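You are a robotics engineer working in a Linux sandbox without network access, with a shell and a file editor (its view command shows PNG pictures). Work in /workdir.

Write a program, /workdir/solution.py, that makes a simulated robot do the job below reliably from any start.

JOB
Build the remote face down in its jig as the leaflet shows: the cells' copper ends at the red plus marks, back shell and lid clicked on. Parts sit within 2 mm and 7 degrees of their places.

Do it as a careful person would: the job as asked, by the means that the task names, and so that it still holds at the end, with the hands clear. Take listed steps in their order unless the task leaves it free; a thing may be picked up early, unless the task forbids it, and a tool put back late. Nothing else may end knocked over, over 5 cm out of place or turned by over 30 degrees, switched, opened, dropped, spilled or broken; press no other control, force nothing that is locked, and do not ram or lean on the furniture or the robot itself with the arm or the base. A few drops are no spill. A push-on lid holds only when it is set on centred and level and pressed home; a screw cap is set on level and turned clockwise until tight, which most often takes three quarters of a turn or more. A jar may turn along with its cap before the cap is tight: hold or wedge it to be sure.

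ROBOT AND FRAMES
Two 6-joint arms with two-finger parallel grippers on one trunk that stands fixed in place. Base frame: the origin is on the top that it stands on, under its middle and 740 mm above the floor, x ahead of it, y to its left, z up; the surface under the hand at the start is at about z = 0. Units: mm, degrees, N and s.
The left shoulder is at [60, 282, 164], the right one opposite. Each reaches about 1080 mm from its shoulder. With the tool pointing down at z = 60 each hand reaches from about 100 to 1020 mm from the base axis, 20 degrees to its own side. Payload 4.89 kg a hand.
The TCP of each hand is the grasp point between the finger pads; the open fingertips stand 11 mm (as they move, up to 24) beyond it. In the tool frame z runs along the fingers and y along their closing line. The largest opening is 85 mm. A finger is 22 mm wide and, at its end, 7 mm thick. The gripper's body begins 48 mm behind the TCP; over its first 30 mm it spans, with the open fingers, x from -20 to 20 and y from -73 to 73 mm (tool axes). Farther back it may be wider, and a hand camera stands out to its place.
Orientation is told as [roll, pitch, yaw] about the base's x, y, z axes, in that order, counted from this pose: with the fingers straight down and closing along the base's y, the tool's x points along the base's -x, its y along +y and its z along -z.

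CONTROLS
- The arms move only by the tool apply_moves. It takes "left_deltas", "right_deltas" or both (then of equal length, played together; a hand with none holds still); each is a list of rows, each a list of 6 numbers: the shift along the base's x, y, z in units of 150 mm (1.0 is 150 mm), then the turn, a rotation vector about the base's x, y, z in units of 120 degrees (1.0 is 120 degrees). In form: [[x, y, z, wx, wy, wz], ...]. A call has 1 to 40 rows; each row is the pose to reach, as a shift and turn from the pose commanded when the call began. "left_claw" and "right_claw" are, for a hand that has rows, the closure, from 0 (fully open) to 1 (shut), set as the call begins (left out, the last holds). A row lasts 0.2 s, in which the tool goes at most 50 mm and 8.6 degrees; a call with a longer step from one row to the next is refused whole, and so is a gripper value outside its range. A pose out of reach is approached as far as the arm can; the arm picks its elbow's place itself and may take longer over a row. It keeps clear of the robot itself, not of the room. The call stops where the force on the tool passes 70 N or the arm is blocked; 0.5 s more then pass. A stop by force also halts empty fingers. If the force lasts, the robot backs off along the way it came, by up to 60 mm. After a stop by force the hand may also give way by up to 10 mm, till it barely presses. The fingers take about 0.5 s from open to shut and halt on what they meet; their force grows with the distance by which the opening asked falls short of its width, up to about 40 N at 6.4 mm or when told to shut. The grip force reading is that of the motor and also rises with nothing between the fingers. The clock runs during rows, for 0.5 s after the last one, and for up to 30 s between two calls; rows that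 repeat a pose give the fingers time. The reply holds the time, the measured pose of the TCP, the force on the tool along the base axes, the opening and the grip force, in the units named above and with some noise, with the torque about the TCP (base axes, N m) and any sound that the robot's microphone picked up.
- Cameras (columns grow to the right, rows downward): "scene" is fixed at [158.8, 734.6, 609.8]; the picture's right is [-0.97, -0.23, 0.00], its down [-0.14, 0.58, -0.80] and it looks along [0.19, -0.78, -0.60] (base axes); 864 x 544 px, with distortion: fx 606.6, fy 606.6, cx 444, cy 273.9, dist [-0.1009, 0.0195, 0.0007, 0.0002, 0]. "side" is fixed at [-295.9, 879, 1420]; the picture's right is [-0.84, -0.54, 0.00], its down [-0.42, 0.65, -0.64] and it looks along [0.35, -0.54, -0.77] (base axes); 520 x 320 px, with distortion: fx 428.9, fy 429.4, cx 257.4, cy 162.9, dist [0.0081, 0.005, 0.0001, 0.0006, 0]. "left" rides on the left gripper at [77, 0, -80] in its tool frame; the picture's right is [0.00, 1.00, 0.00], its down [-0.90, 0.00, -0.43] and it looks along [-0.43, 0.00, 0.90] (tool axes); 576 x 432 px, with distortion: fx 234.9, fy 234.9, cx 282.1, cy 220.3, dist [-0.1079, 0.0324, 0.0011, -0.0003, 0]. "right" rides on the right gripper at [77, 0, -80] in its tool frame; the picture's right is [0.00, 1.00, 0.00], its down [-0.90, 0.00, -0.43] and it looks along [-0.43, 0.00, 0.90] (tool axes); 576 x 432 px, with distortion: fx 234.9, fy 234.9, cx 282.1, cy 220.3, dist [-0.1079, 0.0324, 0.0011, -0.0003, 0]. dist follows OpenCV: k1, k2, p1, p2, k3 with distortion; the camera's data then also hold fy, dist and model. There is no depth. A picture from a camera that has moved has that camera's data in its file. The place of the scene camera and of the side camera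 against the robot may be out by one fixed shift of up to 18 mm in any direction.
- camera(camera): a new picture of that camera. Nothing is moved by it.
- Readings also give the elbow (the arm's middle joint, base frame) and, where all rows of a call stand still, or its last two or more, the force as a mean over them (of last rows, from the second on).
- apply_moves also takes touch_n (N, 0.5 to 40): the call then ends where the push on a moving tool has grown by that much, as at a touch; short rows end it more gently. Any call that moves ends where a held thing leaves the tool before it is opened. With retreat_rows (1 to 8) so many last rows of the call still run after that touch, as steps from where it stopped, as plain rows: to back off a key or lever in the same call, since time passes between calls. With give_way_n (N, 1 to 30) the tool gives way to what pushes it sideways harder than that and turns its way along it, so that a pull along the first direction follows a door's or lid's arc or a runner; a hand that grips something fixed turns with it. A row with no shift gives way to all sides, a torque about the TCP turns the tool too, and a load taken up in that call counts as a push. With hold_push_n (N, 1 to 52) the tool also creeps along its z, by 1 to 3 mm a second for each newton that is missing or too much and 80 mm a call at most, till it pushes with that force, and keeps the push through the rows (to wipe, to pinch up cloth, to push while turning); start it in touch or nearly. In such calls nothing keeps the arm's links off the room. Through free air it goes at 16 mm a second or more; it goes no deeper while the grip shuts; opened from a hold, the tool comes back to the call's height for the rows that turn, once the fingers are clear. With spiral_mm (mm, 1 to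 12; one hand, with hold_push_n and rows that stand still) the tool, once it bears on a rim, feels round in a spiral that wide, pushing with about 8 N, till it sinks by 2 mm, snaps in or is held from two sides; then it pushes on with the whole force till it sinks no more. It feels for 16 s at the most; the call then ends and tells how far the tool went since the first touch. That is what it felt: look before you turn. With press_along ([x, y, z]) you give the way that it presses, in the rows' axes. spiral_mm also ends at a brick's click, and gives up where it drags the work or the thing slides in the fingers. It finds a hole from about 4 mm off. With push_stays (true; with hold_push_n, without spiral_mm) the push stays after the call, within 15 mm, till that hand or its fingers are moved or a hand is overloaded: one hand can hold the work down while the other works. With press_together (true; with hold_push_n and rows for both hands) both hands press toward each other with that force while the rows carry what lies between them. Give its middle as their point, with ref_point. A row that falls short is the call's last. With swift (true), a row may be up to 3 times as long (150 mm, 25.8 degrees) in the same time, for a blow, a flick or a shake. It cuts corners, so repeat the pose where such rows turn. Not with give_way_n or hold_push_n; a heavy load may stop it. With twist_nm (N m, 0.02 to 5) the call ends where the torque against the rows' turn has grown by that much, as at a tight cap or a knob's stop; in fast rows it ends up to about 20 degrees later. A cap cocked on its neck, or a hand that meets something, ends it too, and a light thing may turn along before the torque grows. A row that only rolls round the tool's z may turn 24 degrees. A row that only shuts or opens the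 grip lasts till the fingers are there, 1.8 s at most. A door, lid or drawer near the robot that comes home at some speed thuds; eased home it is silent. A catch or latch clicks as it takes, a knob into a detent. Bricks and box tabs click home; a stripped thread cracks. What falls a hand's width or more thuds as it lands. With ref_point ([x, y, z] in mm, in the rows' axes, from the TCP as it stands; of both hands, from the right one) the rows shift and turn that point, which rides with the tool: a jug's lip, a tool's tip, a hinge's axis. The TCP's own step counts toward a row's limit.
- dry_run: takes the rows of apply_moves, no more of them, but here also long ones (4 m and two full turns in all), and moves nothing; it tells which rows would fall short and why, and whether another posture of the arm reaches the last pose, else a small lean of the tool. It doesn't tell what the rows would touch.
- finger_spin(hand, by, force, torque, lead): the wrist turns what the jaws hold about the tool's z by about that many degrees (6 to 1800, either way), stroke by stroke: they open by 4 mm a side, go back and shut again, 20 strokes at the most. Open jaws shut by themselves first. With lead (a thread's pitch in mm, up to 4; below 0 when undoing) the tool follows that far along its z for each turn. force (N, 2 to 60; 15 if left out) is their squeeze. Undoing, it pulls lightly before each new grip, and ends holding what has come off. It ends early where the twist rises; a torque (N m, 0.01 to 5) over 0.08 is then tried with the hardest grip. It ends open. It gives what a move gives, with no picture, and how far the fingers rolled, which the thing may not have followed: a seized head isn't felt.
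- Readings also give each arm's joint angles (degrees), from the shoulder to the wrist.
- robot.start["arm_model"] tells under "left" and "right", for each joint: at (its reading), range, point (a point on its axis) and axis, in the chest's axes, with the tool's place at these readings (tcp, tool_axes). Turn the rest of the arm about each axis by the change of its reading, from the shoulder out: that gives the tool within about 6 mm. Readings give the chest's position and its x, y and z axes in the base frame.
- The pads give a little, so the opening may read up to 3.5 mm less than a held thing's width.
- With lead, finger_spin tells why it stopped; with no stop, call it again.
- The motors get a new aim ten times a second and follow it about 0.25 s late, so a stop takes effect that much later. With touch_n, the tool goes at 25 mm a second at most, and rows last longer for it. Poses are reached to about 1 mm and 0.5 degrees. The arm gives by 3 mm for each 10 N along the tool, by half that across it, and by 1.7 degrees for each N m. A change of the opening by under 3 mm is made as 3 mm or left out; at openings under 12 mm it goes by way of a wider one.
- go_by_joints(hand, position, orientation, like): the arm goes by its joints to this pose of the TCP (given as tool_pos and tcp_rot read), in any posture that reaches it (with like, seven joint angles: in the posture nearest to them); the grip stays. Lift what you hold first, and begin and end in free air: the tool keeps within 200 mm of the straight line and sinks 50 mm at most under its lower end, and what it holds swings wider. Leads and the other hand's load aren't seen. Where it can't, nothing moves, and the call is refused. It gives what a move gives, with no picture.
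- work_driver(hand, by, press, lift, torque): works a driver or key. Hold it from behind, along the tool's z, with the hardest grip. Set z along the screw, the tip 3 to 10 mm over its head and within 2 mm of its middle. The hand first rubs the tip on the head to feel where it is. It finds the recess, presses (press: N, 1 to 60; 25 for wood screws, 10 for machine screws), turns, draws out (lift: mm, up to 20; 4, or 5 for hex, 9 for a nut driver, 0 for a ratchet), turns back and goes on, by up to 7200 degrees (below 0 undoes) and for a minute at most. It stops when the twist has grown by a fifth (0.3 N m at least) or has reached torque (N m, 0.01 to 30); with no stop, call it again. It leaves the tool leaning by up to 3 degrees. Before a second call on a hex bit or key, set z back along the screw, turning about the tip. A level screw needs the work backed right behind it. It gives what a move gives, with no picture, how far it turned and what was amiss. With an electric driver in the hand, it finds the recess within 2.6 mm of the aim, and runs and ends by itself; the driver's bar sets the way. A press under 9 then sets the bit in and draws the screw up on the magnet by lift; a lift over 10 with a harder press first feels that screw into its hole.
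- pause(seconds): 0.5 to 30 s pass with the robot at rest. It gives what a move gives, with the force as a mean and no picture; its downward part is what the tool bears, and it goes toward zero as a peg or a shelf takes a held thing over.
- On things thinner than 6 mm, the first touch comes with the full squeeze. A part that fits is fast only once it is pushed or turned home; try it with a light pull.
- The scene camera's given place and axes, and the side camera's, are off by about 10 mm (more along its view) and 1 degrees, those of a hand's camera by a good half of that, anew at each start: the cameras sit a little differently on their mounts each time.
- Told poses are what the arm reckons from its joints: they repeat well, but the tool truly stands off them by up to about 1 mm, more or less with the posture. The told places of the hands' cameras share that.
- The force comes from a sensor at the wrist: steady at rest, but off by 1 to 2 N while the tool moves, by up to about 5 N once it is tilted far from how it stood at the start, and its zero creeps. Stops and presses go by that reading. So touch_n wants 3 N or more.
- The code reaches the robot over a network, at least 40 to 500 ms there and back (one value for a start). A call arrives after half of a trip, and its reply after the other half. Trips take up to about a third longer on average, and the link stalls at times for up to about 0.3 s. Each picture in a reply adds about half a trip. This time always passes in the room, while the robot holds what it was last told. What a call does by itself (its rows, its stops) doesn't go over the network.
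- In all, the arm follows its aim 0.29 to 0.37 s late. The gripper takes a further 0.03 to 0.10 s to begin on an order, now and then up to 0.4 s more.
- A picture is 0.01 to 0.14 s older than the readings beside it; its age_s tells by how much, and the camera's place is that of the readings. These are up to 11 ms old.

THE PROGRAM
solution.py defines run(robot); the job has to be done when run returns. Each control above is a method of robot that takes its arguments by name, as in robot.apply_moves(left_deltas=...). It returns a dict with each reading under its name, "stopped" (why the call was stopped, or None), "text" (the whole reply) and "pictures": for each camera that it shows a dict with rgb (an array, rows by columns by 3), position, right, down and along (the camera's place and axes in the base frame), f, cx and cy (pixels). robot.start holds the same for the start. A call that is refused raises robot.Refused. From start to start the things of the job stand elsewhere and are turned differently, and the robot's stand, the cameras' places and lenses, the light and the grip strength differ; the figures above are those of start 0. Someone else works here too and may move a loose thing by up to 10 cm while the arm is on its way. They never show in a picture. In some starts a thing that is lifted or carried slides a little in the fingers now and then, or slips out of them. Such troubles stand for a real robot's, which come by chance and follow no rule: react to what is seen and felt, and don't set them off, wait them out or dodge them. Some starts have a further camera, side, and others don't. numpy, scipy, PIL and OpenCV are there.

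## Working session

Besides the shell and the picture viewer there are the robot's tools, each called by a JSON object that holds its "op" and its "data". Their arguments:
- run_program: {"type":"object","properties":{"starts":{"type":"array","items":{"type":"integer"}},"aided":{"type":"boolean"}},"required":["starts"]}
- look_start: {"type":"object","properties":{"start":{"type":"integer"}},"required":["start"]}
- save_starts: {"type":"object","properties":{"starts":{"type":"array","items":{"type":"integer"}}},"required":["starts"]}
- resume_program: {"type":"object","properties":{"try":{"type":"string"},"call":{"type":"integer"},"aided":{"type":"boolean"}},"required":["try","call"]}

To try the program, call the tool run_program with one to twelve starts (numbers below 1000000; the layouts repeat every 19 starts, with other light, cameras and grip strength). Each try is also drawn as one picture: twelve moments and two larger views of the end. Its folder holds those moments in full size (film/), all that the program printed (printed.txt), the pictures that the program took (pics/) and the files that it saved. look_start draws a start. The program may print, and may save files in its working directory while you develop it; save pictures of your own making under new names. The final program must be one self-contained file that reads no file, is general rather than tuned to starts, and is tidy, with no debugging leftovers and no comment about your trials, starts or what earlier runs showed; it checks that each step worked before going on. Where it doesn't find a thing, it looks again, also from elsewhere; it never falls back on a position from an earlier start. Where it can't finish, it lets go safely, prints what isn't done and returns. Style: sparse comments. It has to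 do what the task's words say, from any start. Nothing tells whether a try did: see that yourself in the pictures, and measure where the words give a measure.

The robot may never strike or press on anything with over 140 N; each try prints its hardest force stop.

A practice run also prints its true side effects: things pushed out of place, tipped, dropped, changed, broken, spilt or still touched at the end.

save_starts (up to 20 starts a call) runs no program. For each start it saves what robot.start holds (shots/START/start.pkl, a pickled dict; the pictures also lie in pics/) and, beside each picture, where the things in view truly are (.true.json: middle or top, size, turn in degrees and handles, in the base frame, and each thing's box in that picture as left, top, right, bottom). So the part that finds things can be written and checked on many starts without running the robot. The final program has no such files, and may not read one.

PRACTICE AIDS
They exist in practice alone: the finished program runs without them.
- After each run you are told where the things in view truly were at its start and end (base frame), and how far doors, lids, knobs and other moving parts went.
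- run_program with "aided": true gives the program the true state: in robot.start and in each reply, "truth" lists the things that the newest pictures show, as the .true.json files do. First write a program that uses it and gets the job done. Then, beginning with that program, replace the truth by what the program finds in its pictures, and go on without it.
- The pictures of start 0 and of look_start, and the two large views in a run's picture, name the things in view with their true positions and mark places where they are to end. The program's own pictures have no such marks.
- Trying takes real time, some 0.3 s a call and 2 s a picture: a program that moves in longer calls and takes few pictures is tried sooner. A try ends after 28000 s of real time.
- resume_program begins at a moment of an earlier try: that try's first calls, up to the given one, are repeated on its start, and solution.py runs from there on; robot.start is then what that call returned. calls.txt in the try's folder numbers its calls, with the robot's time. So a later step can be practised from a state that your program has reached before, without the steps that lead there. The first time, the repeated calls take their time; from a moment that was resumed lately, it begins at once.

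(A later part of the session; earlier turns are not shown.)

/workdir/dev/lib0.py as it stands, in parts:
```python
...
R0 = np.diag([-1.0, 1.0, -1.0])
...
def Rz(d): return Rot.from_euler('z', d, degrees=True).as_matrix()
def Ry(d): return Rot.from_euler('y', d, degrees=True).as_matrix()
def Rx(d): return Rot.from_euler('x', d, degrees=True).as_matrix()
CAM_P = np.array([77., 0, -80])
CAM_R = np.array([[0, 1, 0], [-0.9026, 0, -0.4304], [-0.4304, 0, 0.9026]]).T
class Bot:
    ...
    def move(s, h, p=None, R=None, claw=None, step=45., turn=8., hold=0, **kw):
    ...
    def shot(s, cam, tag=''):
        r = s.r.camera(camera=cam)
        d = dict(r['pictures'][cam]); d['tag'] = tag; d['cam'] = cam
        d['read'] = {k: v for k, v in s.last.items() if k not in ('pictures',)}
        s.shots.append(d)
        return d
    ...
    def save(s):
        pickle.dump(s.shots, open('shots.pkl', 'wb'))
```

{"op": "run_program", "data": {"starts": [0], "aided": true}}

```text
start 0: the program ran to its end; ended at 33 s after 26 calls; force stops 0; side effects: none; picture: runs/003_start0/film.png
truly, at the start (base frame, mm): display middle [301.0, 211.0, 19.0], turned -56.0 degrees; key mat middle [258.0, 274.0, 20.0], turned -56.0 degrees; orange power button middle [221.0, 328.0, 21.0], turned -56.0 degrees; red window middle [440.0, 88.0, 6.0], turned -94.0 degrees; circuit board middle [345.0, 280.0, 22.0], turned -56.0 degrees; contact plate middle [140.0, -91.0, 5.0], turned 159.0 degrees; small black cell middle [216.0, -332.0, 19.0], turned -83.0 degrees; small black cell middle [226.0, -416.0, 19.0], turned -83.0 degrees; back shell middle [288.0, -298.0, 19.0], turned -83.0 degrees; battery lid middle [409.0, -425.0, 6.0], turned -156.0 degrees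; leaflet middle [613.0, -26.0, 133.0], turned -86.0 degrees; left parts board middle [306.0, 265.0, 9.0], turned -56.0 degrees
truly, at the end (base frame, mm): display middle [301.0, 211.0, 19.0], turned -56.0 degrees; key mat middle [258.0, 274.0, 20.0], turned -56.0 degrees; orange power button middle [221.0, 328.0, 21.0], turned -56.0 degrees; red window middle [440.0, 88.0, 6.0], turned -94.0 degrees; circuit board middle [345.0, 280.0, 22.0], turned -56.0 degrees; contact plate middle [140.0, -91.0, 5.0], turned 159.0 degrees; small black cell middle [216.0, -332.0, 19.0], turned -83.0 degrees; small black cell middle [226.0, -416.0, 19.0], turned -83.0 degrees; back shell middle [288.0, -298.0, 19.0], turned -83.0 degrees; battery lid middle [409.0, -425.0, 6.0], turned -156.0 degrees; right parts board middle [254.0, -348.0, 14.0], turned -83.0 degrees; left parts board middle [306.0, 265.0, 9.0], turned -56.0 degrees; front shell middle [278.0, -45.0, 14.0], turned -90.0 degrees; leaflet middle [613.0, -26.0, 133.0], turned -86.0 degrees
: -86.0, 'tilt': 0, 'foot_top_z': [0.0, 265.0]}, {'name': 'front shell', 'centre': [278.0, -45.0, 14.0], 'size': [153.0, 50.0, 11.0], 'yaw': -90.0, 'tilt': 0, 'foot_top_z': [9.0, 20.0]}, {'name': 'right parts board', 'centre': [254.0, -348.0, 14.0], 'size': [260.0, 150.0, 28.0], 'yaw': -83.0, 'tilt': 0, 'foot_top_z': [0.0, 28.0]}, {'name': 'left parts board', 'centre': [306.0, 265.0, 9.0], 'size': [250.0, 150.0, 17.0], 'yaw': -56.0, 'tilt': 0, 'foot_top_z': [0.0, 17.0]}]} []
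{'stopped': None, 'text': 'taken', 'taken': '', 'truth': [{'name': 'display', 'centre': [301.0, 211.0, 19.0], 'size': [36.0, 34.0, 5.0], 'yaw': -56.0, 'tilt': 0, 'foot_top_z': [17.0, 22.0]}, {'name': 'key mat', 'centre': [258.0, 274.0, 20.0], 'size': [50.0, 38.0, 6.0], 'yaw': -56.0, 'tilt': 0, 'foot_top_z': [17.0, 24.0]}, {'name': 'orange power button', 'centre': [221.0, 328.0, 21.0], 'size': [13.0, 28.0, 8.0], 'yaw': -56.0, 'tilt': 0, 'foot_top_z': [17.0, 25.0]}, {'name': 'red window', 'centre': [440.0, 88.0, 6.0], 'size': [5.0, 22.0, 12.0], 'yaw': -94.0, 'tilt': 0, 'foot_top_z': [0.0, 12.0]}, {'name': 'circuit board', 'centre': [345.0, 280.0, 22.0], 'size': [135.0, 40.0, 10.0], 'yaw': -56.0, 'tilt': 0, 'foot_top_z': [17.0, 27.0]}, {'name': 'contact plate', 'centre': [140.0, -91.0, 5.0], 'size': [3.0, 30.0, 10.0], 'yaw': 159.0, 'tilt': 0, 'foot_top_z': [0.0, 11.0]}, {'name': 'small black cell', 'centre': [216.0, -332.0, 19.0], 'size': [44.0, 10.0, 10.0], 'yaw': -83.0, 'tilt': 9, 'foot_top_z': [13.0, 25.0]}, {'name': 'small black cell', 'centre': [226.0, -416.0, 19.0], 'size': [44.0, 10.0, 10.0], 'yaw': -83.0, 'tilt': 9, 'foot_top_z': [13.0, 25.0]}, {'name': 'back shell', 'centre': [288.0, -298.0, 19.0], 'size': [153.0, 50.0, 22.0], 'yaw': -83.0, 'tilt': 0, 'foot_top_z': [8.0, 30.0]}, {'name': 'battery lid', 'centre': [409.0, -425.0, 6.0], 'size': [60.0, 50.0, 13.0], 'yaw': -156.0, 'tilt': 0, 'foot_top_z': [0.0, 13.0]}, {'name': 'leaflet', 'centre': [613.0, -26.0, 133.0], 'size': [420.0, 193.0, 265.0], 'yaw': -86.0, 'tilt': 0, 'foot_top_z': [0.0, 265.0]}, {'name': 'front shell', 'centre': [278.0, -45.0, 14.0], 'size': [153.0, 50.0, 11.0], 'yaw': -90.0, 'tilt': 0, 'foot_top_z': [9.0, 20.0]}, {'name': 'right parts board', 'centre': [254.0, -348.0, 14.0], 'size': [260.0, 150.0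, 28.0], 'yaw': -83.0, 'tilt': 0, 'foot_top_z': [0.0, 28.0]}, {'name': 'left parts board', 'centre': [306.0, 265.0, 9.0], 'size': [250.0, 150.0, 17.0], 'yaw': -56.0, 'tilt': 0, 'foot_top_z': [0.0, 17.0]}]} ['right']
```

```bash
cd /workdir; ls runs/003_start0 runs/003_start0/*/; cut -c1-900 runs/003_start0/printed.txt | head -5; head -8 runs/003_start0/calls.txt | cut -c1-300
cat > dev/vw.py <<'EOF'
import pickle,sys,cv2,numpy as np
def load(run): return pickle.load(open(f'/workdir/runs/{run}/shots.pkl','rb'))
def show(d,scale=2,rot=True,crop=None,gain=None):
    im=d['rgb'][:,:,::-1]
    if crop: im=im[crop[1]:crop[3],crop[0]:crop[2]]
    g=gain or 235/np.percentile(im,99.5)
    im=np.clip(im*g,0,255).astype(np.uint8)
    im=cv2.resize(im,None,fx=scale,fy=scale,interpolation=cv2.INTER_CUBIC)
    return np.ascontiguousarray(im[::-1,::-1]) if rot else im
def grid(ims,cols):
    h=max(i.shape[0] for i in ims); w=max(i.shape[1] for i in ims)
    ims=[cv2.copyMakeBorder(i,0,h-i.shape[0]+2,0,w-i.shape[1]+2,cv2.BORDER_CONSTANT) for i in ims]
    while len(ims)%cols: ims.append(ims[0]*0)
    return np.vstack([np.hstack(ims[i:i+cols]) for i in range(0,len(ims),cols)])
EOF
cd dev; python3 -c "
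from vw import *
S=load('003_start0')
cv2.imwrite('../tmp/a.png',show(S[0],4,crop=(110,60,460,330)))
"
```

```text
runs/003_start0:
calls.txt
film
film.png
pics
printed.txt
shots.pkl
solution.py

runs/003_start0/film/:
00_0s.png
01_6s.png
02_6s.png
03_11s.png
04_11s.png
05_18s.png
06_18s.png
07_25s.png
08_25s.png
09_30s.png
10_30s.png
11_33s.png

runs/003_start0/pics/:
000_left.json
000_left.png
000_right.json
000_right.png
000_scene.json
000_scene.png
000_side.json
000_side.png
002_right.json
002_right.png
006_right.json
006_right.png
008_right.json
008_right.png
010_right.json
010_right.png
013_right.json
013_right.png
015_right.json
015_right.png
018_right.json
018_right.png
020_right.json
020_right.png
024_right.json
024_right.png
026_right.json
026_right.png
029_right.json
029_right.png
031_right.json
031_right.png
/workdir/runs/003_start0 ['.link', 'solution.py', 'printed.txt', 'pics']
{'stopped': None, 'text': "time: 1.8\nleft_tool_pos: [615.4, 285.3, 290.4]\nleft_tcp_rot: [0.0, 0.1, 0.0]\nleft_ft_force: [-0.4, -0.1, 0.2]\nleft_ft_torque: [0.02, -0.05, 0.0]\nleft_gripper_width: 85.2\nleft_finger_force: 0.0\nleft_joint angles: [0.0, 9.1, 0.0, 88.4, 97.4, 90.0, 0.1]\nleft_elbow: [126.9, 412.9, 584.0]\nright_tool_pos: [379.8, -200.1, 339.9]\nright_tcp_rot: [0.0, -0.2, 0.0]\nright_ft_force: [0.6, 0.2, 0.3]\nright_ft_torque: [-0.03, 0.09, 0.0]\nright_gripper_width: 85.2\nright_finger_force: 0.0\nright_joint angles: [14.4, -17.6, 0.0, 105.8, 88.4, 90.1, 14.4]\nright_elbow: [-65.9, -444.8, 569.2]\nright joints allow a turn about the tool's z of: [160.0, -190.0]\nchest position: [-0.1, -0.1, 163.9]\nchest axes: [[1.0, -0.0001, 0.0], [0.0001, 1.0, 0.0], [0.0, 0.0, 1.0]]", 'time': 1.8, 'left_tool_pos': [615.4, 285.3, 290.4], 'left_tcp_rot': [0.0, 0.1, 0.0], 'left_ft_force':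 [-0
{'stopped': None, 'text': 'taken', 'taken': '', 'truth': [{'name': 'display', 'centre': [301.0, 211.0, 19.0], 'size': [36.0, 34.0, 5.0], 'yaw': -56.0, 'tilt': 0, 'foot_top_z': [17.0, 22.0]}, {'name': 'key mat', 'centre': [258.0, 274.0, 20.0], 'size': [50.0, 38.0, 6.0], 'yaw': -56.0, 'tilt': 0, 'foot_top_z': [17.0, 24.0]}, {'name': 'orange power button', 'centre': [221.0, 328.0, 21.0], 'size': [13.0, 28.0, 8.0], 'yaw': -56.0, 'tilt': 0, 'foot_top_z': [17.0, 25.0]}, {'name': 'red window', 'centre': [440.0, 88.0, 6.0], 'size': [5.0, 22.0, 12.0], 'yaw': -94.0, 'tilt': 0, 'foot_top_z': [0.0, 12.0]}, {'name': 'circuit board', 'centre': [345.0, 280.0, 22.0], 'size': [135.0, 40.0, 10.0], 'yaw': -56.0, 'tilt': 0, 'foot_top_z': [17.0, 27.0]}, {'name': 'contact plate', 'centre': [140.0, -91.0, 5.0], 'size': [3.0, 30.0, 10.0], 'yaw': 159.0, 'tilt': 0, 'foot_top_z': [0.0, 11.0]}, {'name': 'small blac
1 1.8 s apply_moves
2 2.0 s camera
3 4.2 s apply_moves
4 6.3 s apply_moves
5 6.5 s camera
6 8.9 s apply_moves
7 9.2 s camera
8 11.2 s apply_moves
```

View /workdir/tmp/a.png

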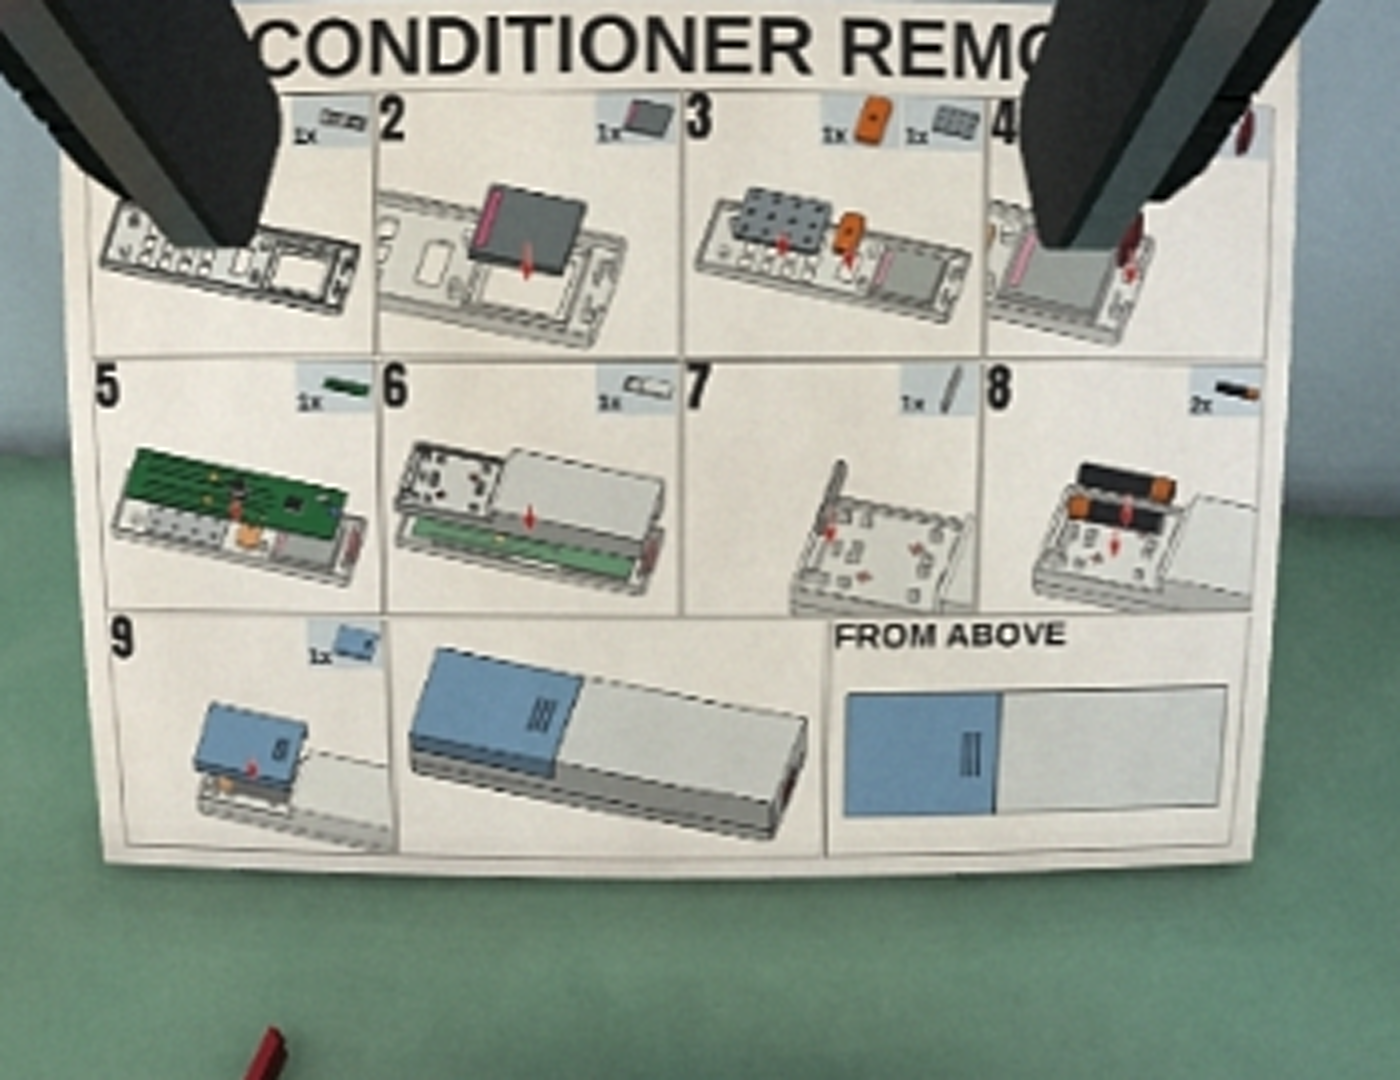

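```bash
cd /workdir/dev; python3 -c "
from vw import *
S=load('003_start0')
cv2.imwrite('../tmp/a.png',grid([show(S[i],2,crop=(130,100,440,320)) for i in (5,3,1,6,4,2)],3))
cv2.imwrite('../tmp/b.png',grid([show(S[i],2.5,crop=(110,120,460,320)) for i in (7,8,9,10)],2))
"
```

```text
(no output)
```

View /workdir/tmp/a.png

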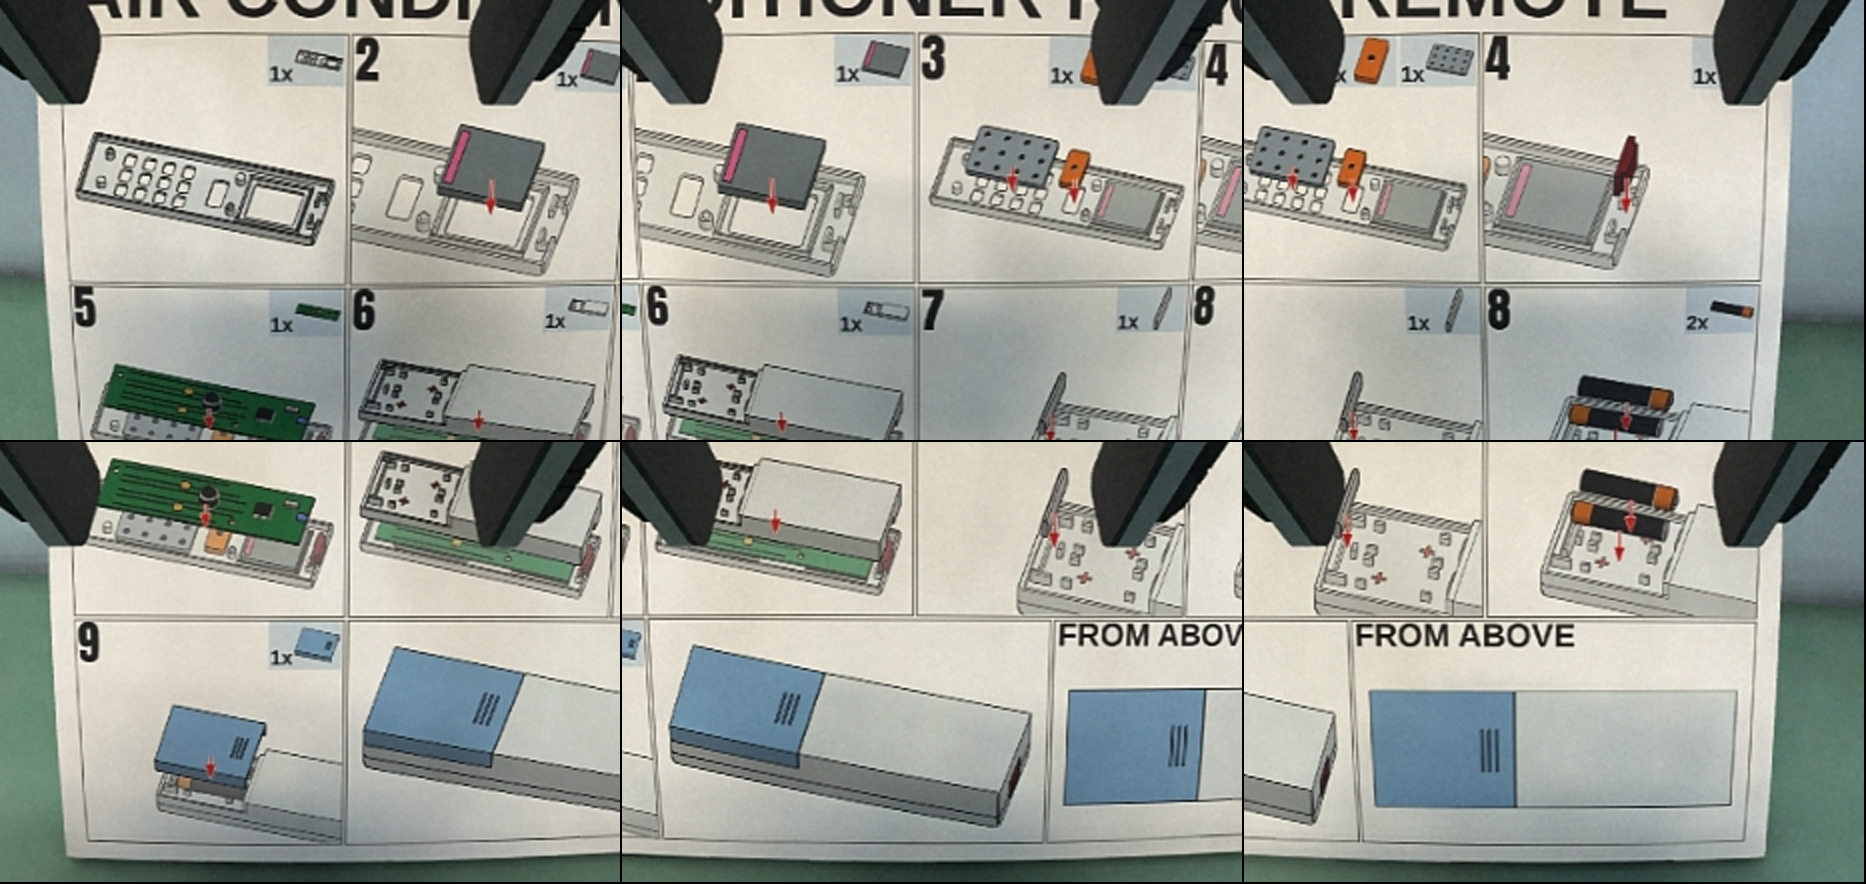

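View /workdir/tmp/b.png

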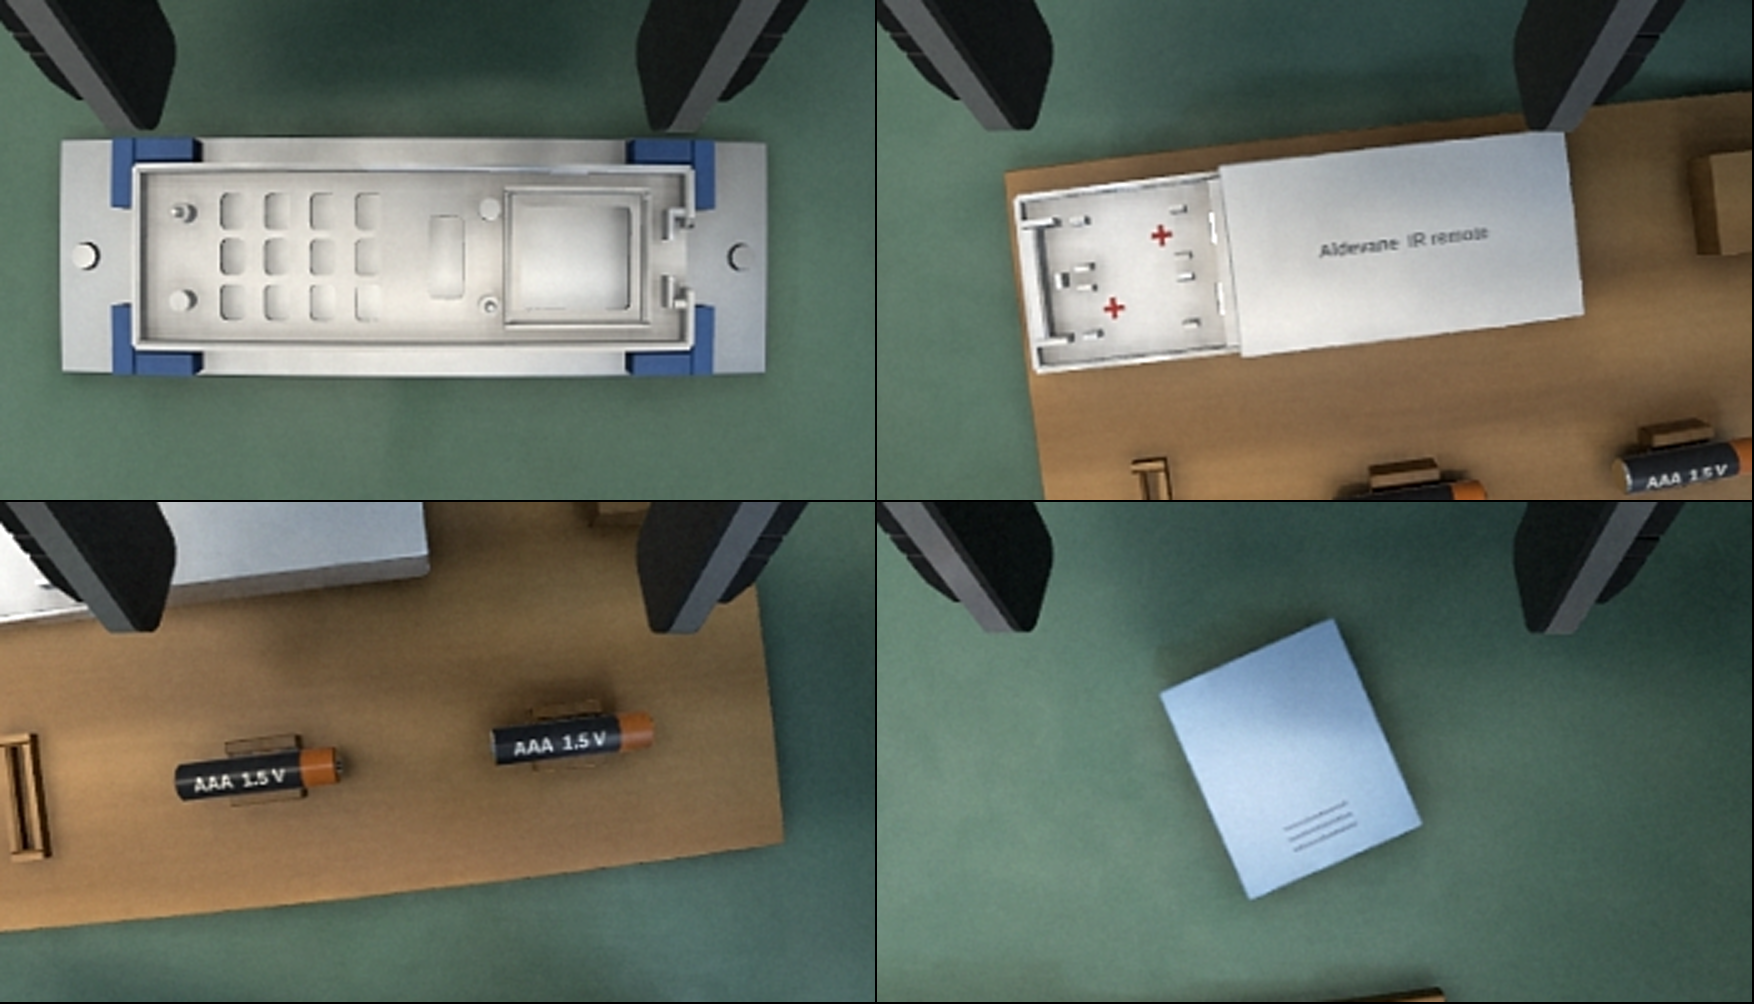

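```bash
cd /workdir && cat >> dev/lib0.py <<'EOF'

HAND_PTS = np.array([[x, y, z] for x in (-11, 11) for y in (-50, 50) for z in (24,)] +
                    [[x, y, -48] for x in (-20, 20) for y in (-73, 73)] +
                    [[x, y, z] for x in (60, 100) for y in (-25, 25) for z in (-70,)], float)
def view_pose(target, yaw, lean, zmin, dist=90., roll=0.):
    R = Rz(yaw) @ Rx(roll) @ Ry(25.5 - lean) @ R0
    along = R @ CAM_R[:, 2]
    while True:
        p = np.array(target) - along * dist - R @ CAM_P
        if (p + HAND_PTS @ R.T)[:, 2].min() > zmin: return p, R
        dist += 2
def dry(b, h, p, R):
    p0, Rc = b.cmd[h]
    w = Rot.from_matrix(R @ Rc.T).as_rotvec(degrees=True); d = p - p0
    return b.r.dry_run(**{h + '_deltas': [list(np.r_[d / 150, w / 120])]})
EOF
cat > dev/e2.py <<'EOF'
def tour(b, h, name, t, yaws, leans, zmin):
    for i, y in enumerate(yaws):
        for l in (leans if i % 2 == 0 else leans[::-1]):
            p, R = view_pose(t, y, l, zmin)
            r = dry(b, h, p, R)
            txt = r['text']
            print(name, y, l, p.round(), txt[:200].replace('\n', ' | '))
            if 'short' in txt and 'no row' not in txt.lower() and 'none' not in txt.lower(): continue
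            b.move(h, p, R, hold=3)
            b.shot(h, f'{name} {y} {l}')
def run(robot):
    b = Bot(robot)
    b.move('right', [380, -300, 340]); b.move('left', [400, 400, 330])
    b.move('right', [300, -45, 200])
    print(dry(b, 'right', np.array([200., -420, 50]), R0))
    print(dry(b, 'right', np.array([200., 420, 50]), R0))
    print(dry(b, 'right', np.array([300., -45, 100]), R0))
    b.save()
EOF
cat dev/lib0.py dev/e2.py > solution.py
```

```text
(no output)
```

{"op": "run_program", "data": {"starts": [0]}}

```text
start 0: the program ran to its end; ended at 8 s after 6 calls; force stops 0; side effects: none; picture: runs/004_start0/film.png
truly, at the start (base frame, mm): display middle [301.0, 211.0, 19.0], turned -56.0 degrees; key mat middle [258.0, 274.0, 20.0], turned -56.0 degrees; orange power button middle [221.0, 328.0, 21.0], turned -56.0 degrees; red window middle [440.0, 88.0, 6.0], turned -94.0 degrees; circuit board middle [345.0, 280.0, 22.0], turned -56.0 degrees; contact plate middle [140.0, -91.0, 5.0], turned 159.0 degrees; small black cell middle [216.0, -332.0, 19.0], turned -83.0 degrees; small black cell middle [226.0, -416.0, 19.0], turned -83.0 degrees; back shell middle [288.0, -298.0, 19.0], turned -83.0 degrees; battery lid middle [409.0, -425.0, 6.0], turned -156.0 degrees; leaflet middle [613.0, -26.0, 133.0], turned -86.0 degrees; left parts board middle [306.0, 265.0, 9.0], turned -56.0 degrees
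truly, at the end (base frame, mm): display middle [301.0, 211.0, 19.0], turned -56.0 degrees; key mat middle [258.0, 274.0, 20.0], turned -56.0 degrees; orange power button middle [221.0, 328.0, 21.0], turned -56.0 degrees; red window middle [440.0, 88.0, 6.0], turned -94.0 degrees; circuit board middle [345.0, 280.0, 22.0], turned -56.0 degrees; contact plate middle [140.0, -91.0, 5.0], turned 159.0 degrees; small black cell middle [216.0, -332.0, 19.0], turned -83.0 degrees; small black cell middle [226.0, -416.0, 19.0], turned -83.0 degrees; back shell middle [288.0, -298.0, 19.0], turned -83.0 degrees; battery lid middle [409.0, -425.0, 6.0], turned -156.0 degrees; front shell middle [278.0, -45.0, 14.0], turned -90.0 degrees; leaflet middle [613.0, -26.0, 133.0], turned -86.0 degrees; right parts board middle [254.0, -348.0, 14.0], turned -83.0 degrees; left parts board middle [306.0, 265.0, 9.0], turned -56.0 degrees
{'stopped': None, 'text': "right hand would fall short: row 1 (row 1: the arm would meet the robot's body; short by 145.0 mm and 0.0 degrees; no clear posture reaches the last pose from here; it does with the tool turned by [-21.0, 21.0, 0.0] degrees about the base axes)", 'right hand would fall short': "row 1 (row 1: the arm would meet the robot's body; short by 145.0 mm and 0.0 degrees; no clear posture reaches the last pose from here; it does with the tool turned by [-21.0, 21.0, 0.0] degrees about the base axes)", 'pictures': {}}
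{'stopped': None, 'text': 'right hand would fall short: row 1 (row 1: the arm would meet the other arm; short by 221.0 mm and 0.0 degrees; no clear posture reaches the last pose from here)', 'right hand would fall short': 'row 1 (row 1: the arm would meet the other arm; short by 221.0 mm and 0.0 degrees; no clear posture reaches the last pose from here)', 'pictures': {}}
{'stopped': None, 'text': 'every row is in reach', 'every row is in reach': '', 'pictures': {}}
```

```bash
cd /workdir && cat > dev/e2.py <<'EOF'
def tour(b, h, name, t, yaws, leans, zmin):
    for i, y in enumerate(yaws):
        for l in (leans if i % 2 == 0 else leans[::-1]):
            p, R = view_pose(t, y, l, zmin)
            r = dry(b, h, p, R)
            if 'every row' not in r['text']:
                print(name, y, l, r['text'][:110]); continue
            b.move(h, p, R, hold=3)
            b.shot(h, f'{name} {y} {l}')
def run(robot):
    b = Bot(robot)
    b.move('right', [380, -300, 340]); b.move('left', [400, 450, 330])
    b.move('right', [300, -45, 200])
    tour(b, 'right', 'jigA', [278, -90, 14], [-90, -45, 0, 45, 90], [0, 25, 50], 32)
    tour(b, 'right', 'jigB', [278, 0, 14], [90, 45, 0, -45, -90], [0, 25, 50], 32)
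    b.move('right', [300, -100, 100], Rz(-60) @ R0)
    tour(b, 'right', 'plate', [140, -91, 5], [-111, -66, 24, 69, 114, 159], [15, 40], 25)
    b.move('right', [300, -100, 120], Rz(90) @ R0)
    b.move('right', [320, -250, 120], Rz(0) @ R0)
    tour(b, 'right', 'bay', [282, -250, 20], [-83, -38, 7, 52, 97, 142], [0, 25, 50], 42)
    b.move('right', [320, -300, 120], Rz(90) @ R0)
    tour(b, 'right', 'top', [295, -360, 20], [97, 52, 7], [25, 55], 42)
    tour(b, 'right', 'cell', [216, -332, 19], [7, 52, 97, 142], [10, 40], 42)
    b.move('right', [400, -400, 120], Rz(90) @ R0)
    tour(b, 'right', 'lid', [409, -425, 8], [114, 69, 24, -21, -66], [10, 55], 35)
    b.move('right', [400, -400, 250], R0)
    b.move('left', [350, 250, 200])
    tour(b, 'left', 'win', [440, 88, 6], [-94, -49, -4, 41, 86], [15, 45], 22)
    b.move('left', [350, 250, 120], R0)
    tour(b, 'left', 'pcb', [345, 280, 20], [79, 34, -11, -56, -101], [0, 25, 55], 35)
    tour(b, 'left', 'disp', [301, 211, 20], [-101, -56, -11, 34], [10, 55], 35)
    tour(b, 'left', 'mat', [258, 274, 20], [34, -56, -101, -146], [10, 55], 35)
    tour(b, 'left', 'btn', [221, 328, 20], [-146, -101, -56], [10, 55], 35)
    b.save()
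EOF
cat dev/lib0.py dev/e2.py > solution.py
```

```text
(no output)
```

{"op": "run_program", "data": {"starts": [0]}}

```text
start 0: the program ran to its end; ended at 370 s after 356 calls; force stops 0; side effects: none; picture: runs/005_start0/film.png
truly, at the start (base frame, mm): display middle [301.0, 211.0, 19.0], turned -56.0 degrees; key mat middle [258.0, 274.0, 20.0], turned -56.0 degrees; orange power button middle [221.0, 328.0, 21.0], turned -56.0 degrees; red window middle [440.0, 88.0, 6.0], turned -94.0 degrees; circuit board middle [345.0, 280.0, 22.0], turned -56.0 degrees; contact plate middle [140.0, -91.0, 5.0], turned 159.0 degrees; small black cell middle [216.0, -332.0, 19.0], turned -83.0 degrees; small black cell middle [226.0, -416.0, 19.0], turned -83.0 degrees; back shell middle [288.0, -298.0, 19.0], turned -83.0 degrees; battery lid middle [409.0, -425.0, 6.0], turned -156.0 degrees; leaflet middle [613.0, -26.0, 133.0], turned -86.0 degrees; left parts board middle [306.0, 265.0, 9.0], turned -56.0 degrees
truly, at the end (base frame, mm): display middle [301.0, 211.0, 19.0], turned -56.0 degrees; key mat middle [258.0, 274.0, 20.0], turned -56.0 degrees; orange power button middle [221.0, 328.0, 21.0], turned -56.0 degrees; circuit board middle [345.0, 280.0, 22.0], turned -56.0 degrees; contact plate middle [140.0, -91.0, 5.0], turned 159.0 degrees; small black cell middle [216.0, -332.0, 19.0], turned -83.0 degrees; small black cell middle [226.0, -416.0, 19.0], turned -83.0 degrees; back shell middle [288.0, -298.0, 19.0], turned -83.0 degrees; battery lid middle [420.0, -489.0, 6.0], turned -166.0 degrees; left parts board middle [306.0, 265.0, 9.0], turned -56.0 degrees; right parts board middle [254.0, -348.0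, 14.0], turned -83.0 degrees; front shell middle [278.0, -45.0, 14.0], turned -90.0 degrees
meet the robot's body; short by 19.0 mm and 23.0 degr
cell 7 40 right hand would fall short: row 1 (row 1: the arm would meet the robot's body; short by 18.0 mm and 24.0 degr
cell 52 40 right hand would fall short: row 1 (row 1: the arm would meet the robot's body; short by 13.0 mm and 28.0 degr
cell 97 40 right hand would fall short: row 1 (row 1: the arm would meet the robot's body; short by 17.0 mm and 23.0 degr
cell 142 40 right hand would fall short: row 1 (row 1: the arm would meet the robot's body; short by 17.0 mm and 39.0 degr
cell 142 10 right hand would fall short: row 1 (row 1: the arm would meet the robot's body; short by 16.0 mm and 35.0 degr
lid 24 55 right hand would fall short: row 1 (row 1: the arm would meet the robot's body; short by 5.0 mm and 5.0 degree
lid -21 55 right hand would fall short: row 1 (row 1: the arm would meet the robot's body; short by 6.0 mm and 10.0 degre
pcb -11 55 left hand would fall short: row 1 (row 1: the arm would meet the robot's body; short by 7.0 mm and 11.0 degree
pcb -56 55 left hand would fall short: row 1 (row 1: the arm would meet the robot's body; short by 6.0 mm and 16.0 degree
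disp -56 55 left hand would fall short: row 1 (row 1: the arm would meet the robot's body; short by 1.0 mm and 26.0 degree
disp -11 55 left hand would fall short: row 1 (row 1: the arm would meet the robot's body; short by 5.0 mm and 8.0 degrees
mat 34 55 left hand would fall short: row 1 (row 1: the arm would meet the robot's body; short by 10.0 mm and 18.0 degre
mat -56 55 left hand would fall short: row 1 (row 1: the arm would meet the robot's body; short by 17.0 mm and 59.0 degre
mat -101 55 left hand would fall short: row 1 (row 1: the arm would meet the robot's body; short by 5.0 mm and 8.0 degrees
mat -146 10 left hand would fall short: row 1 (row 1: the arm would meet the robot's body; short by 3.0 mm and 5.0 degrees
btn -146 10 left hand would fall short: row 1 (row 1: the arm would meet the robot's body; short by 29.0 mm and 18.0 degre
btn -101 55 left hand would fall short: row 1 (row 1: the arm would meet the robot's body; short by 1.0 mm and 39.0 degree
btn -101 10 left hand would fall short: row 1 (row 1: the arm would meet the robot's body; short by 23.0 mm and 54.0 degre
btn -56 10 left hand would fall short: row 1 (row 1: the arm would meet the robot's body; short by 18.0 mm and 63.0 degre
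btn -56 55 left hand would fall short: row 1 (row 1: the arm would meet the robot's body; short by 2.0 mm and 84.0 degree
```

```bash
cd /workdir/dev; python3 -c "
from vw import *
S=load('005_start0')
print([(i,s['tag']) for i,s in enumerate(S)])
def g(tag): return [s for s in S if s['tag']==tag][0]
cv2.imwrite('../tmp/a.png',grid([show(g(t),3,crop=(180,140,385,300)) for t in ('jigA -90 25','jigA -45 50','jigA 0 25','jigA 90 25','jigA 45 50','jigB 0 50','jigB -45 50','jigB 90 50','jigA 0 0')],3))
"; ls -la --time-style=full-iso ../runs/005_start0/pics | awk '{print $7,$9}' | grep png | sed -n '5,12p;100,104p'
```

```text
[(0, 'jigA -90 0'), (1, 'jigA -90 25'), (2, 'jigA -90 50'), (3, 'jigA -45 50'), (4, 'jigA -45 25'), (5, 'jigA -45 0'), (6, 'jigA 0 0'), (7, 'jigA 0 25'), (8, 'jigA 0 50'), (9, 'jigA 45 50'), (10, 'jigA 45 25'), (11, 'jigA 45 0'), (12, 'jigA 90 0'), (13, 'jigA 90 25'), (14, 'jigA 90 50'), (15, 'jigB 90 0'), (16, 'jigB 90 25'), (17, 'jigB 90 50'), (18, 'jigB 45 50'), (19, 'jigB 45 25'), (20, 'jigB 45 0'), (21, 'jigB 0 0'), (22, 'jigB 0 25'), (23, 'jigB 0 50'), (24, 'jigB -45 50'), (25, 'jigB -45 25'), (26, 'jigB -45 0'), (27, 'jigB -90 0'), (28, 'jigB -90 25'), (29, 'jigB -90 50'), (30, 'plate -111 15'), (31, 'plate -111 40'), (32, 'plate -66 40'), (33, 'plate -66 15'), (34, 'plate 24 15'), (35, 'plate 24 40'), (36, 'plate 69 40'), (37, 'plate 69 15'), (38, 'plate 114 15'), (39, 'plate 114 40'), (40, 'plate 159 40'), (41, 'plate 159 15'), (42, 'bay -83 0'), (43, 'bay -83 25'), (44, 'bay -83 50'), (45, 'bay -38 50'), (46, 'bay -38 25'), (47, 'bay -38 0'), (48, 'bay 7 0'), (49, 'bay 7 25'), (50, 'bay 52 25'), (51, 'bay 52 0'), (52, 'bay 97 0'), (53, 'bay 97 25'), (54, 'bay 97 50'), (55, 'bay 142 50'), (56, 'bay 142 25'), (57, 'bay 142 0'), (58, 'top 97 25'),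 (59, 'top 97 55'), (60, 'top 52 25'), (61, 'top 7 25'), (62, 'cell 7 10'), (63, 'cell 52 10'), (64, 'cell 97 10'), (65, 'lid 114 10'), (66, 'lid 114 55'), (67, 'lid 69 55'), (68, 'lid 69 10'), (69, 'lid 24 10'), (70, 'lid -21 10'), (71, 'lid -66 10'), (72, 'lid -66 55'), (73, 'win -94 15'), (74, 'win -94 45'), (75, 'win -49 45'), (76, 'win -49 15'), (77, 'win -4 15'), (78, 'win -4 45'), (79, 'win 41 45'), (80, 'win 41 15'), (81, 'win 86 15'), (82, 'win 86 45'), (83, 'pcb 79 0'), (84, 'pcb 79 25'), (85, 'pcb 79 55'), (86, 'pcb 34 55'), (87, 'pcb 34 25'), (88, 'pcb 34 0'), (89, 'pcb -11 0'), (90, 'pcb -11 25'), (91, 'pcb -56 25'), (92, 'pcb -56 0'), (93, 'pcb -101 0'), (94, 'pcb -101 25'), (95, 'pcb -101 55'), (96, 'disp -101 10'), (97, 'disp -101 55'), (98, 'disp -56 10'), (99, 'disp -11 10'), (100, 'disp 34 55'), (101, 'disp 34 10'), (102, 'mat 34 10'), (103, 'mat -56 10'), (104, 'mat -101 10'), (105, 'mat -146 55'), (106, 'btn -146 55')]
00:00:00.000000000 007_right.png
00:00:00.000000000 011_right.png
00:00:00.000000000 014_right.png
00:00:00.000000000 018_right.png
00:00:00.000000000 021_right.png
00:00:00.000000000 025_right.png
00:00:00.000000000 028_right.png
00:00:00.000000000 032_right.png
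00:00:00.000000000 349_left.png
00:00:00.000000000 352_left.png
00:00:00.000000000 355_left.png
00:00:00.000000000 359_left.png
00:00:00.000000000 362_left.png
```

View /workdir/tmp/a.png

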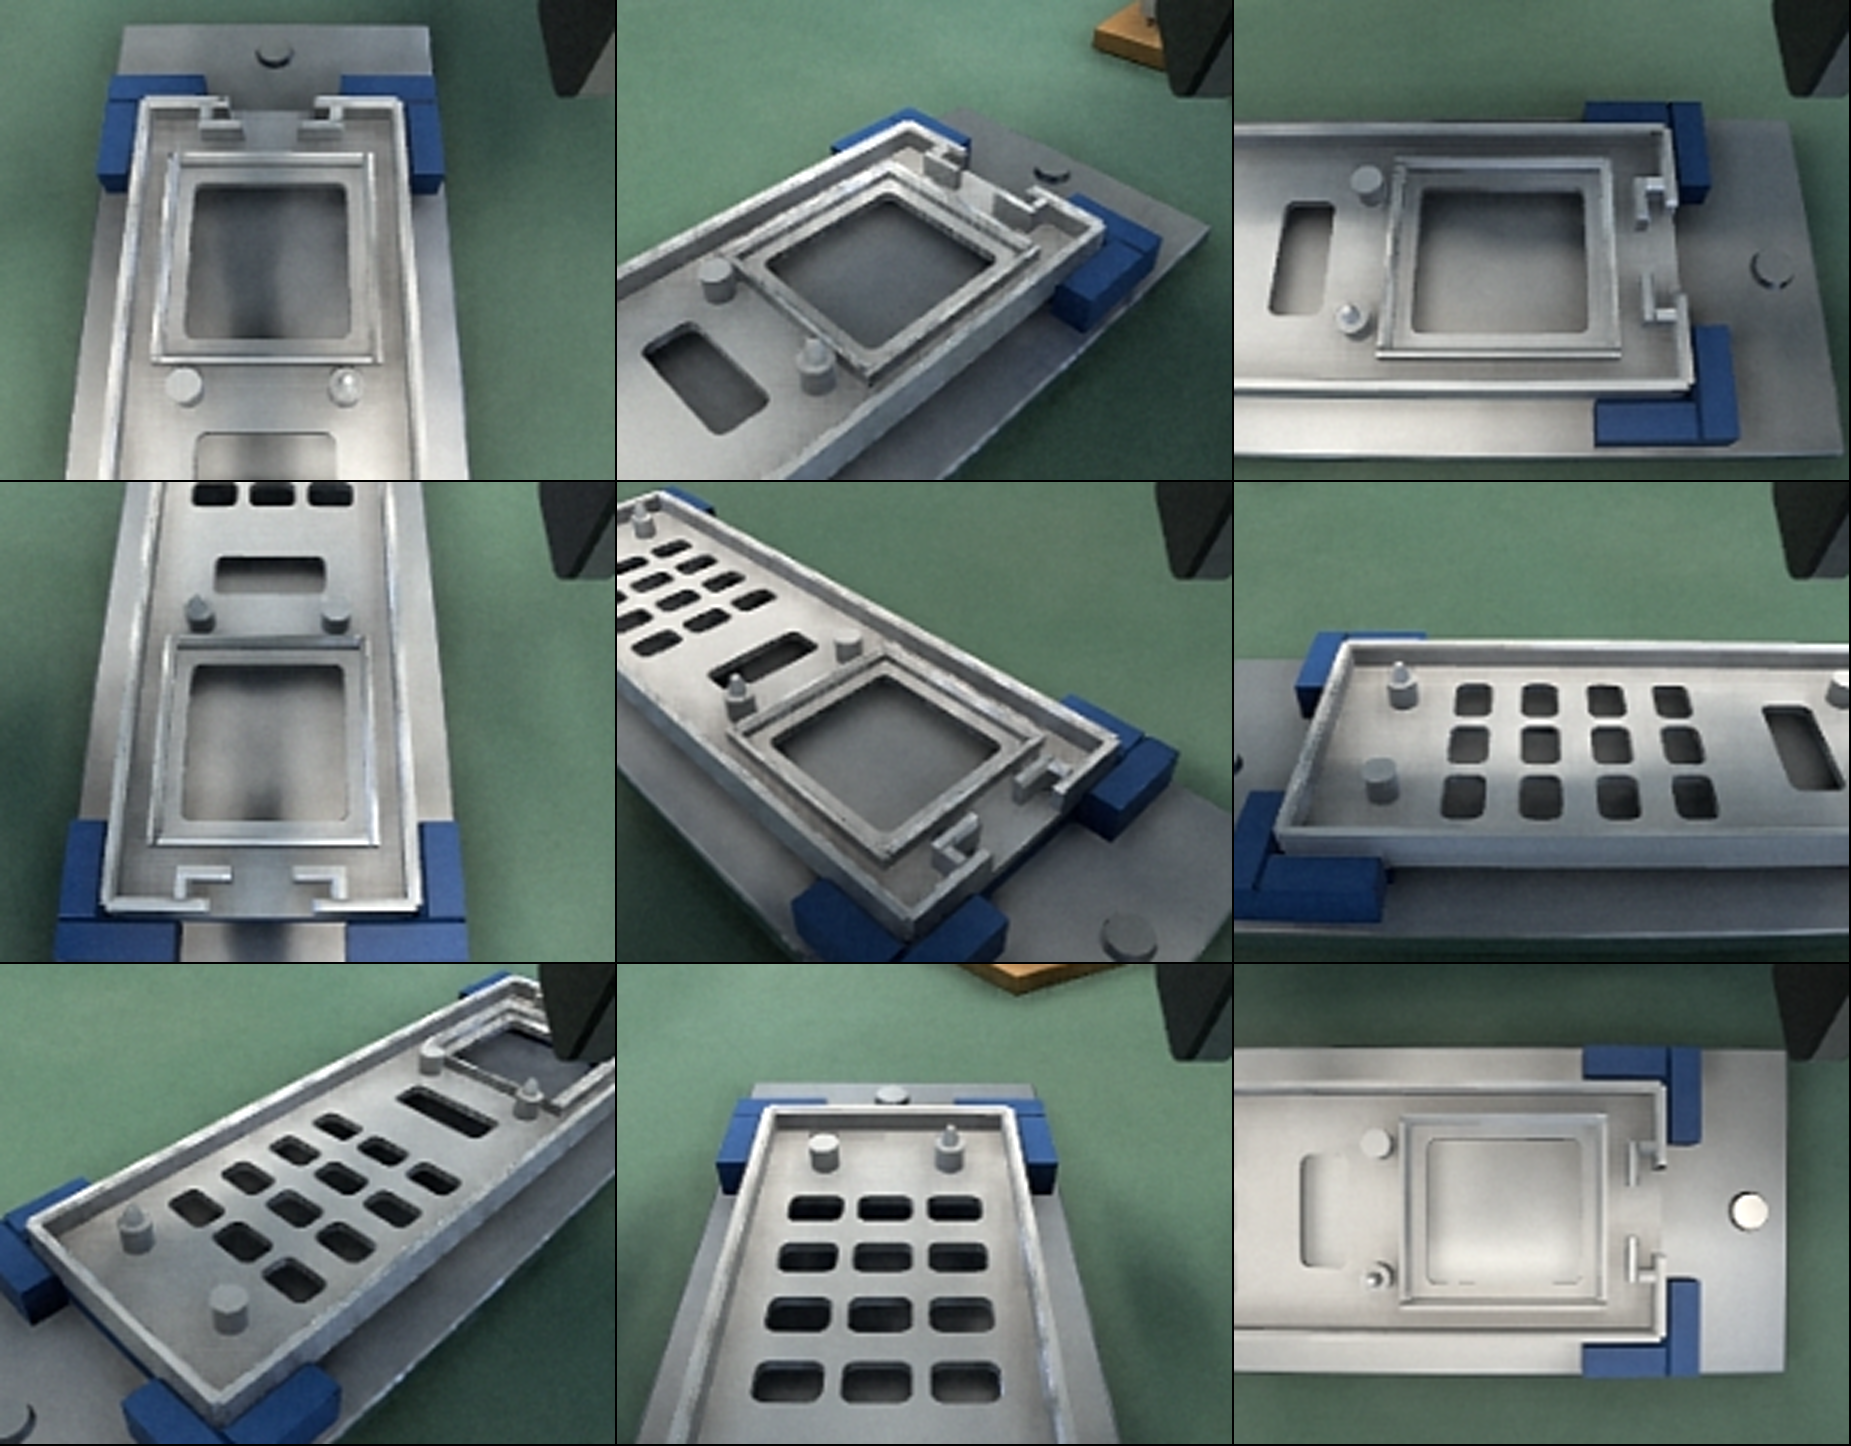

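```bash
cd /workdir/dev; python3 -c "
from vw import *
S=load('005_start0')
def g(tag): return [s for s in S if s['tag']==tag][0]
a=[show(S[i],3.5,crop=(235,180,335,260),gain=2.0) for i in (30,31,32,35,36,37,39,40,41,34)]+[show(S[i],3.5,crop=(235,180,335,260),gain=2.0) for i in range(73,83)]
cv2.imwrite('../tmp/a.png',grid(a,5))
cv2.imwrite('../tmp/b.png',grid([show(g(t),3.4,crop=(200,150,370,290)) for t in ('bay -83 25','bay -38 50','bay 7 25','bay 97 25','bay 142 50','bay 7 0')],3))
"
```

```text
(no output)
```

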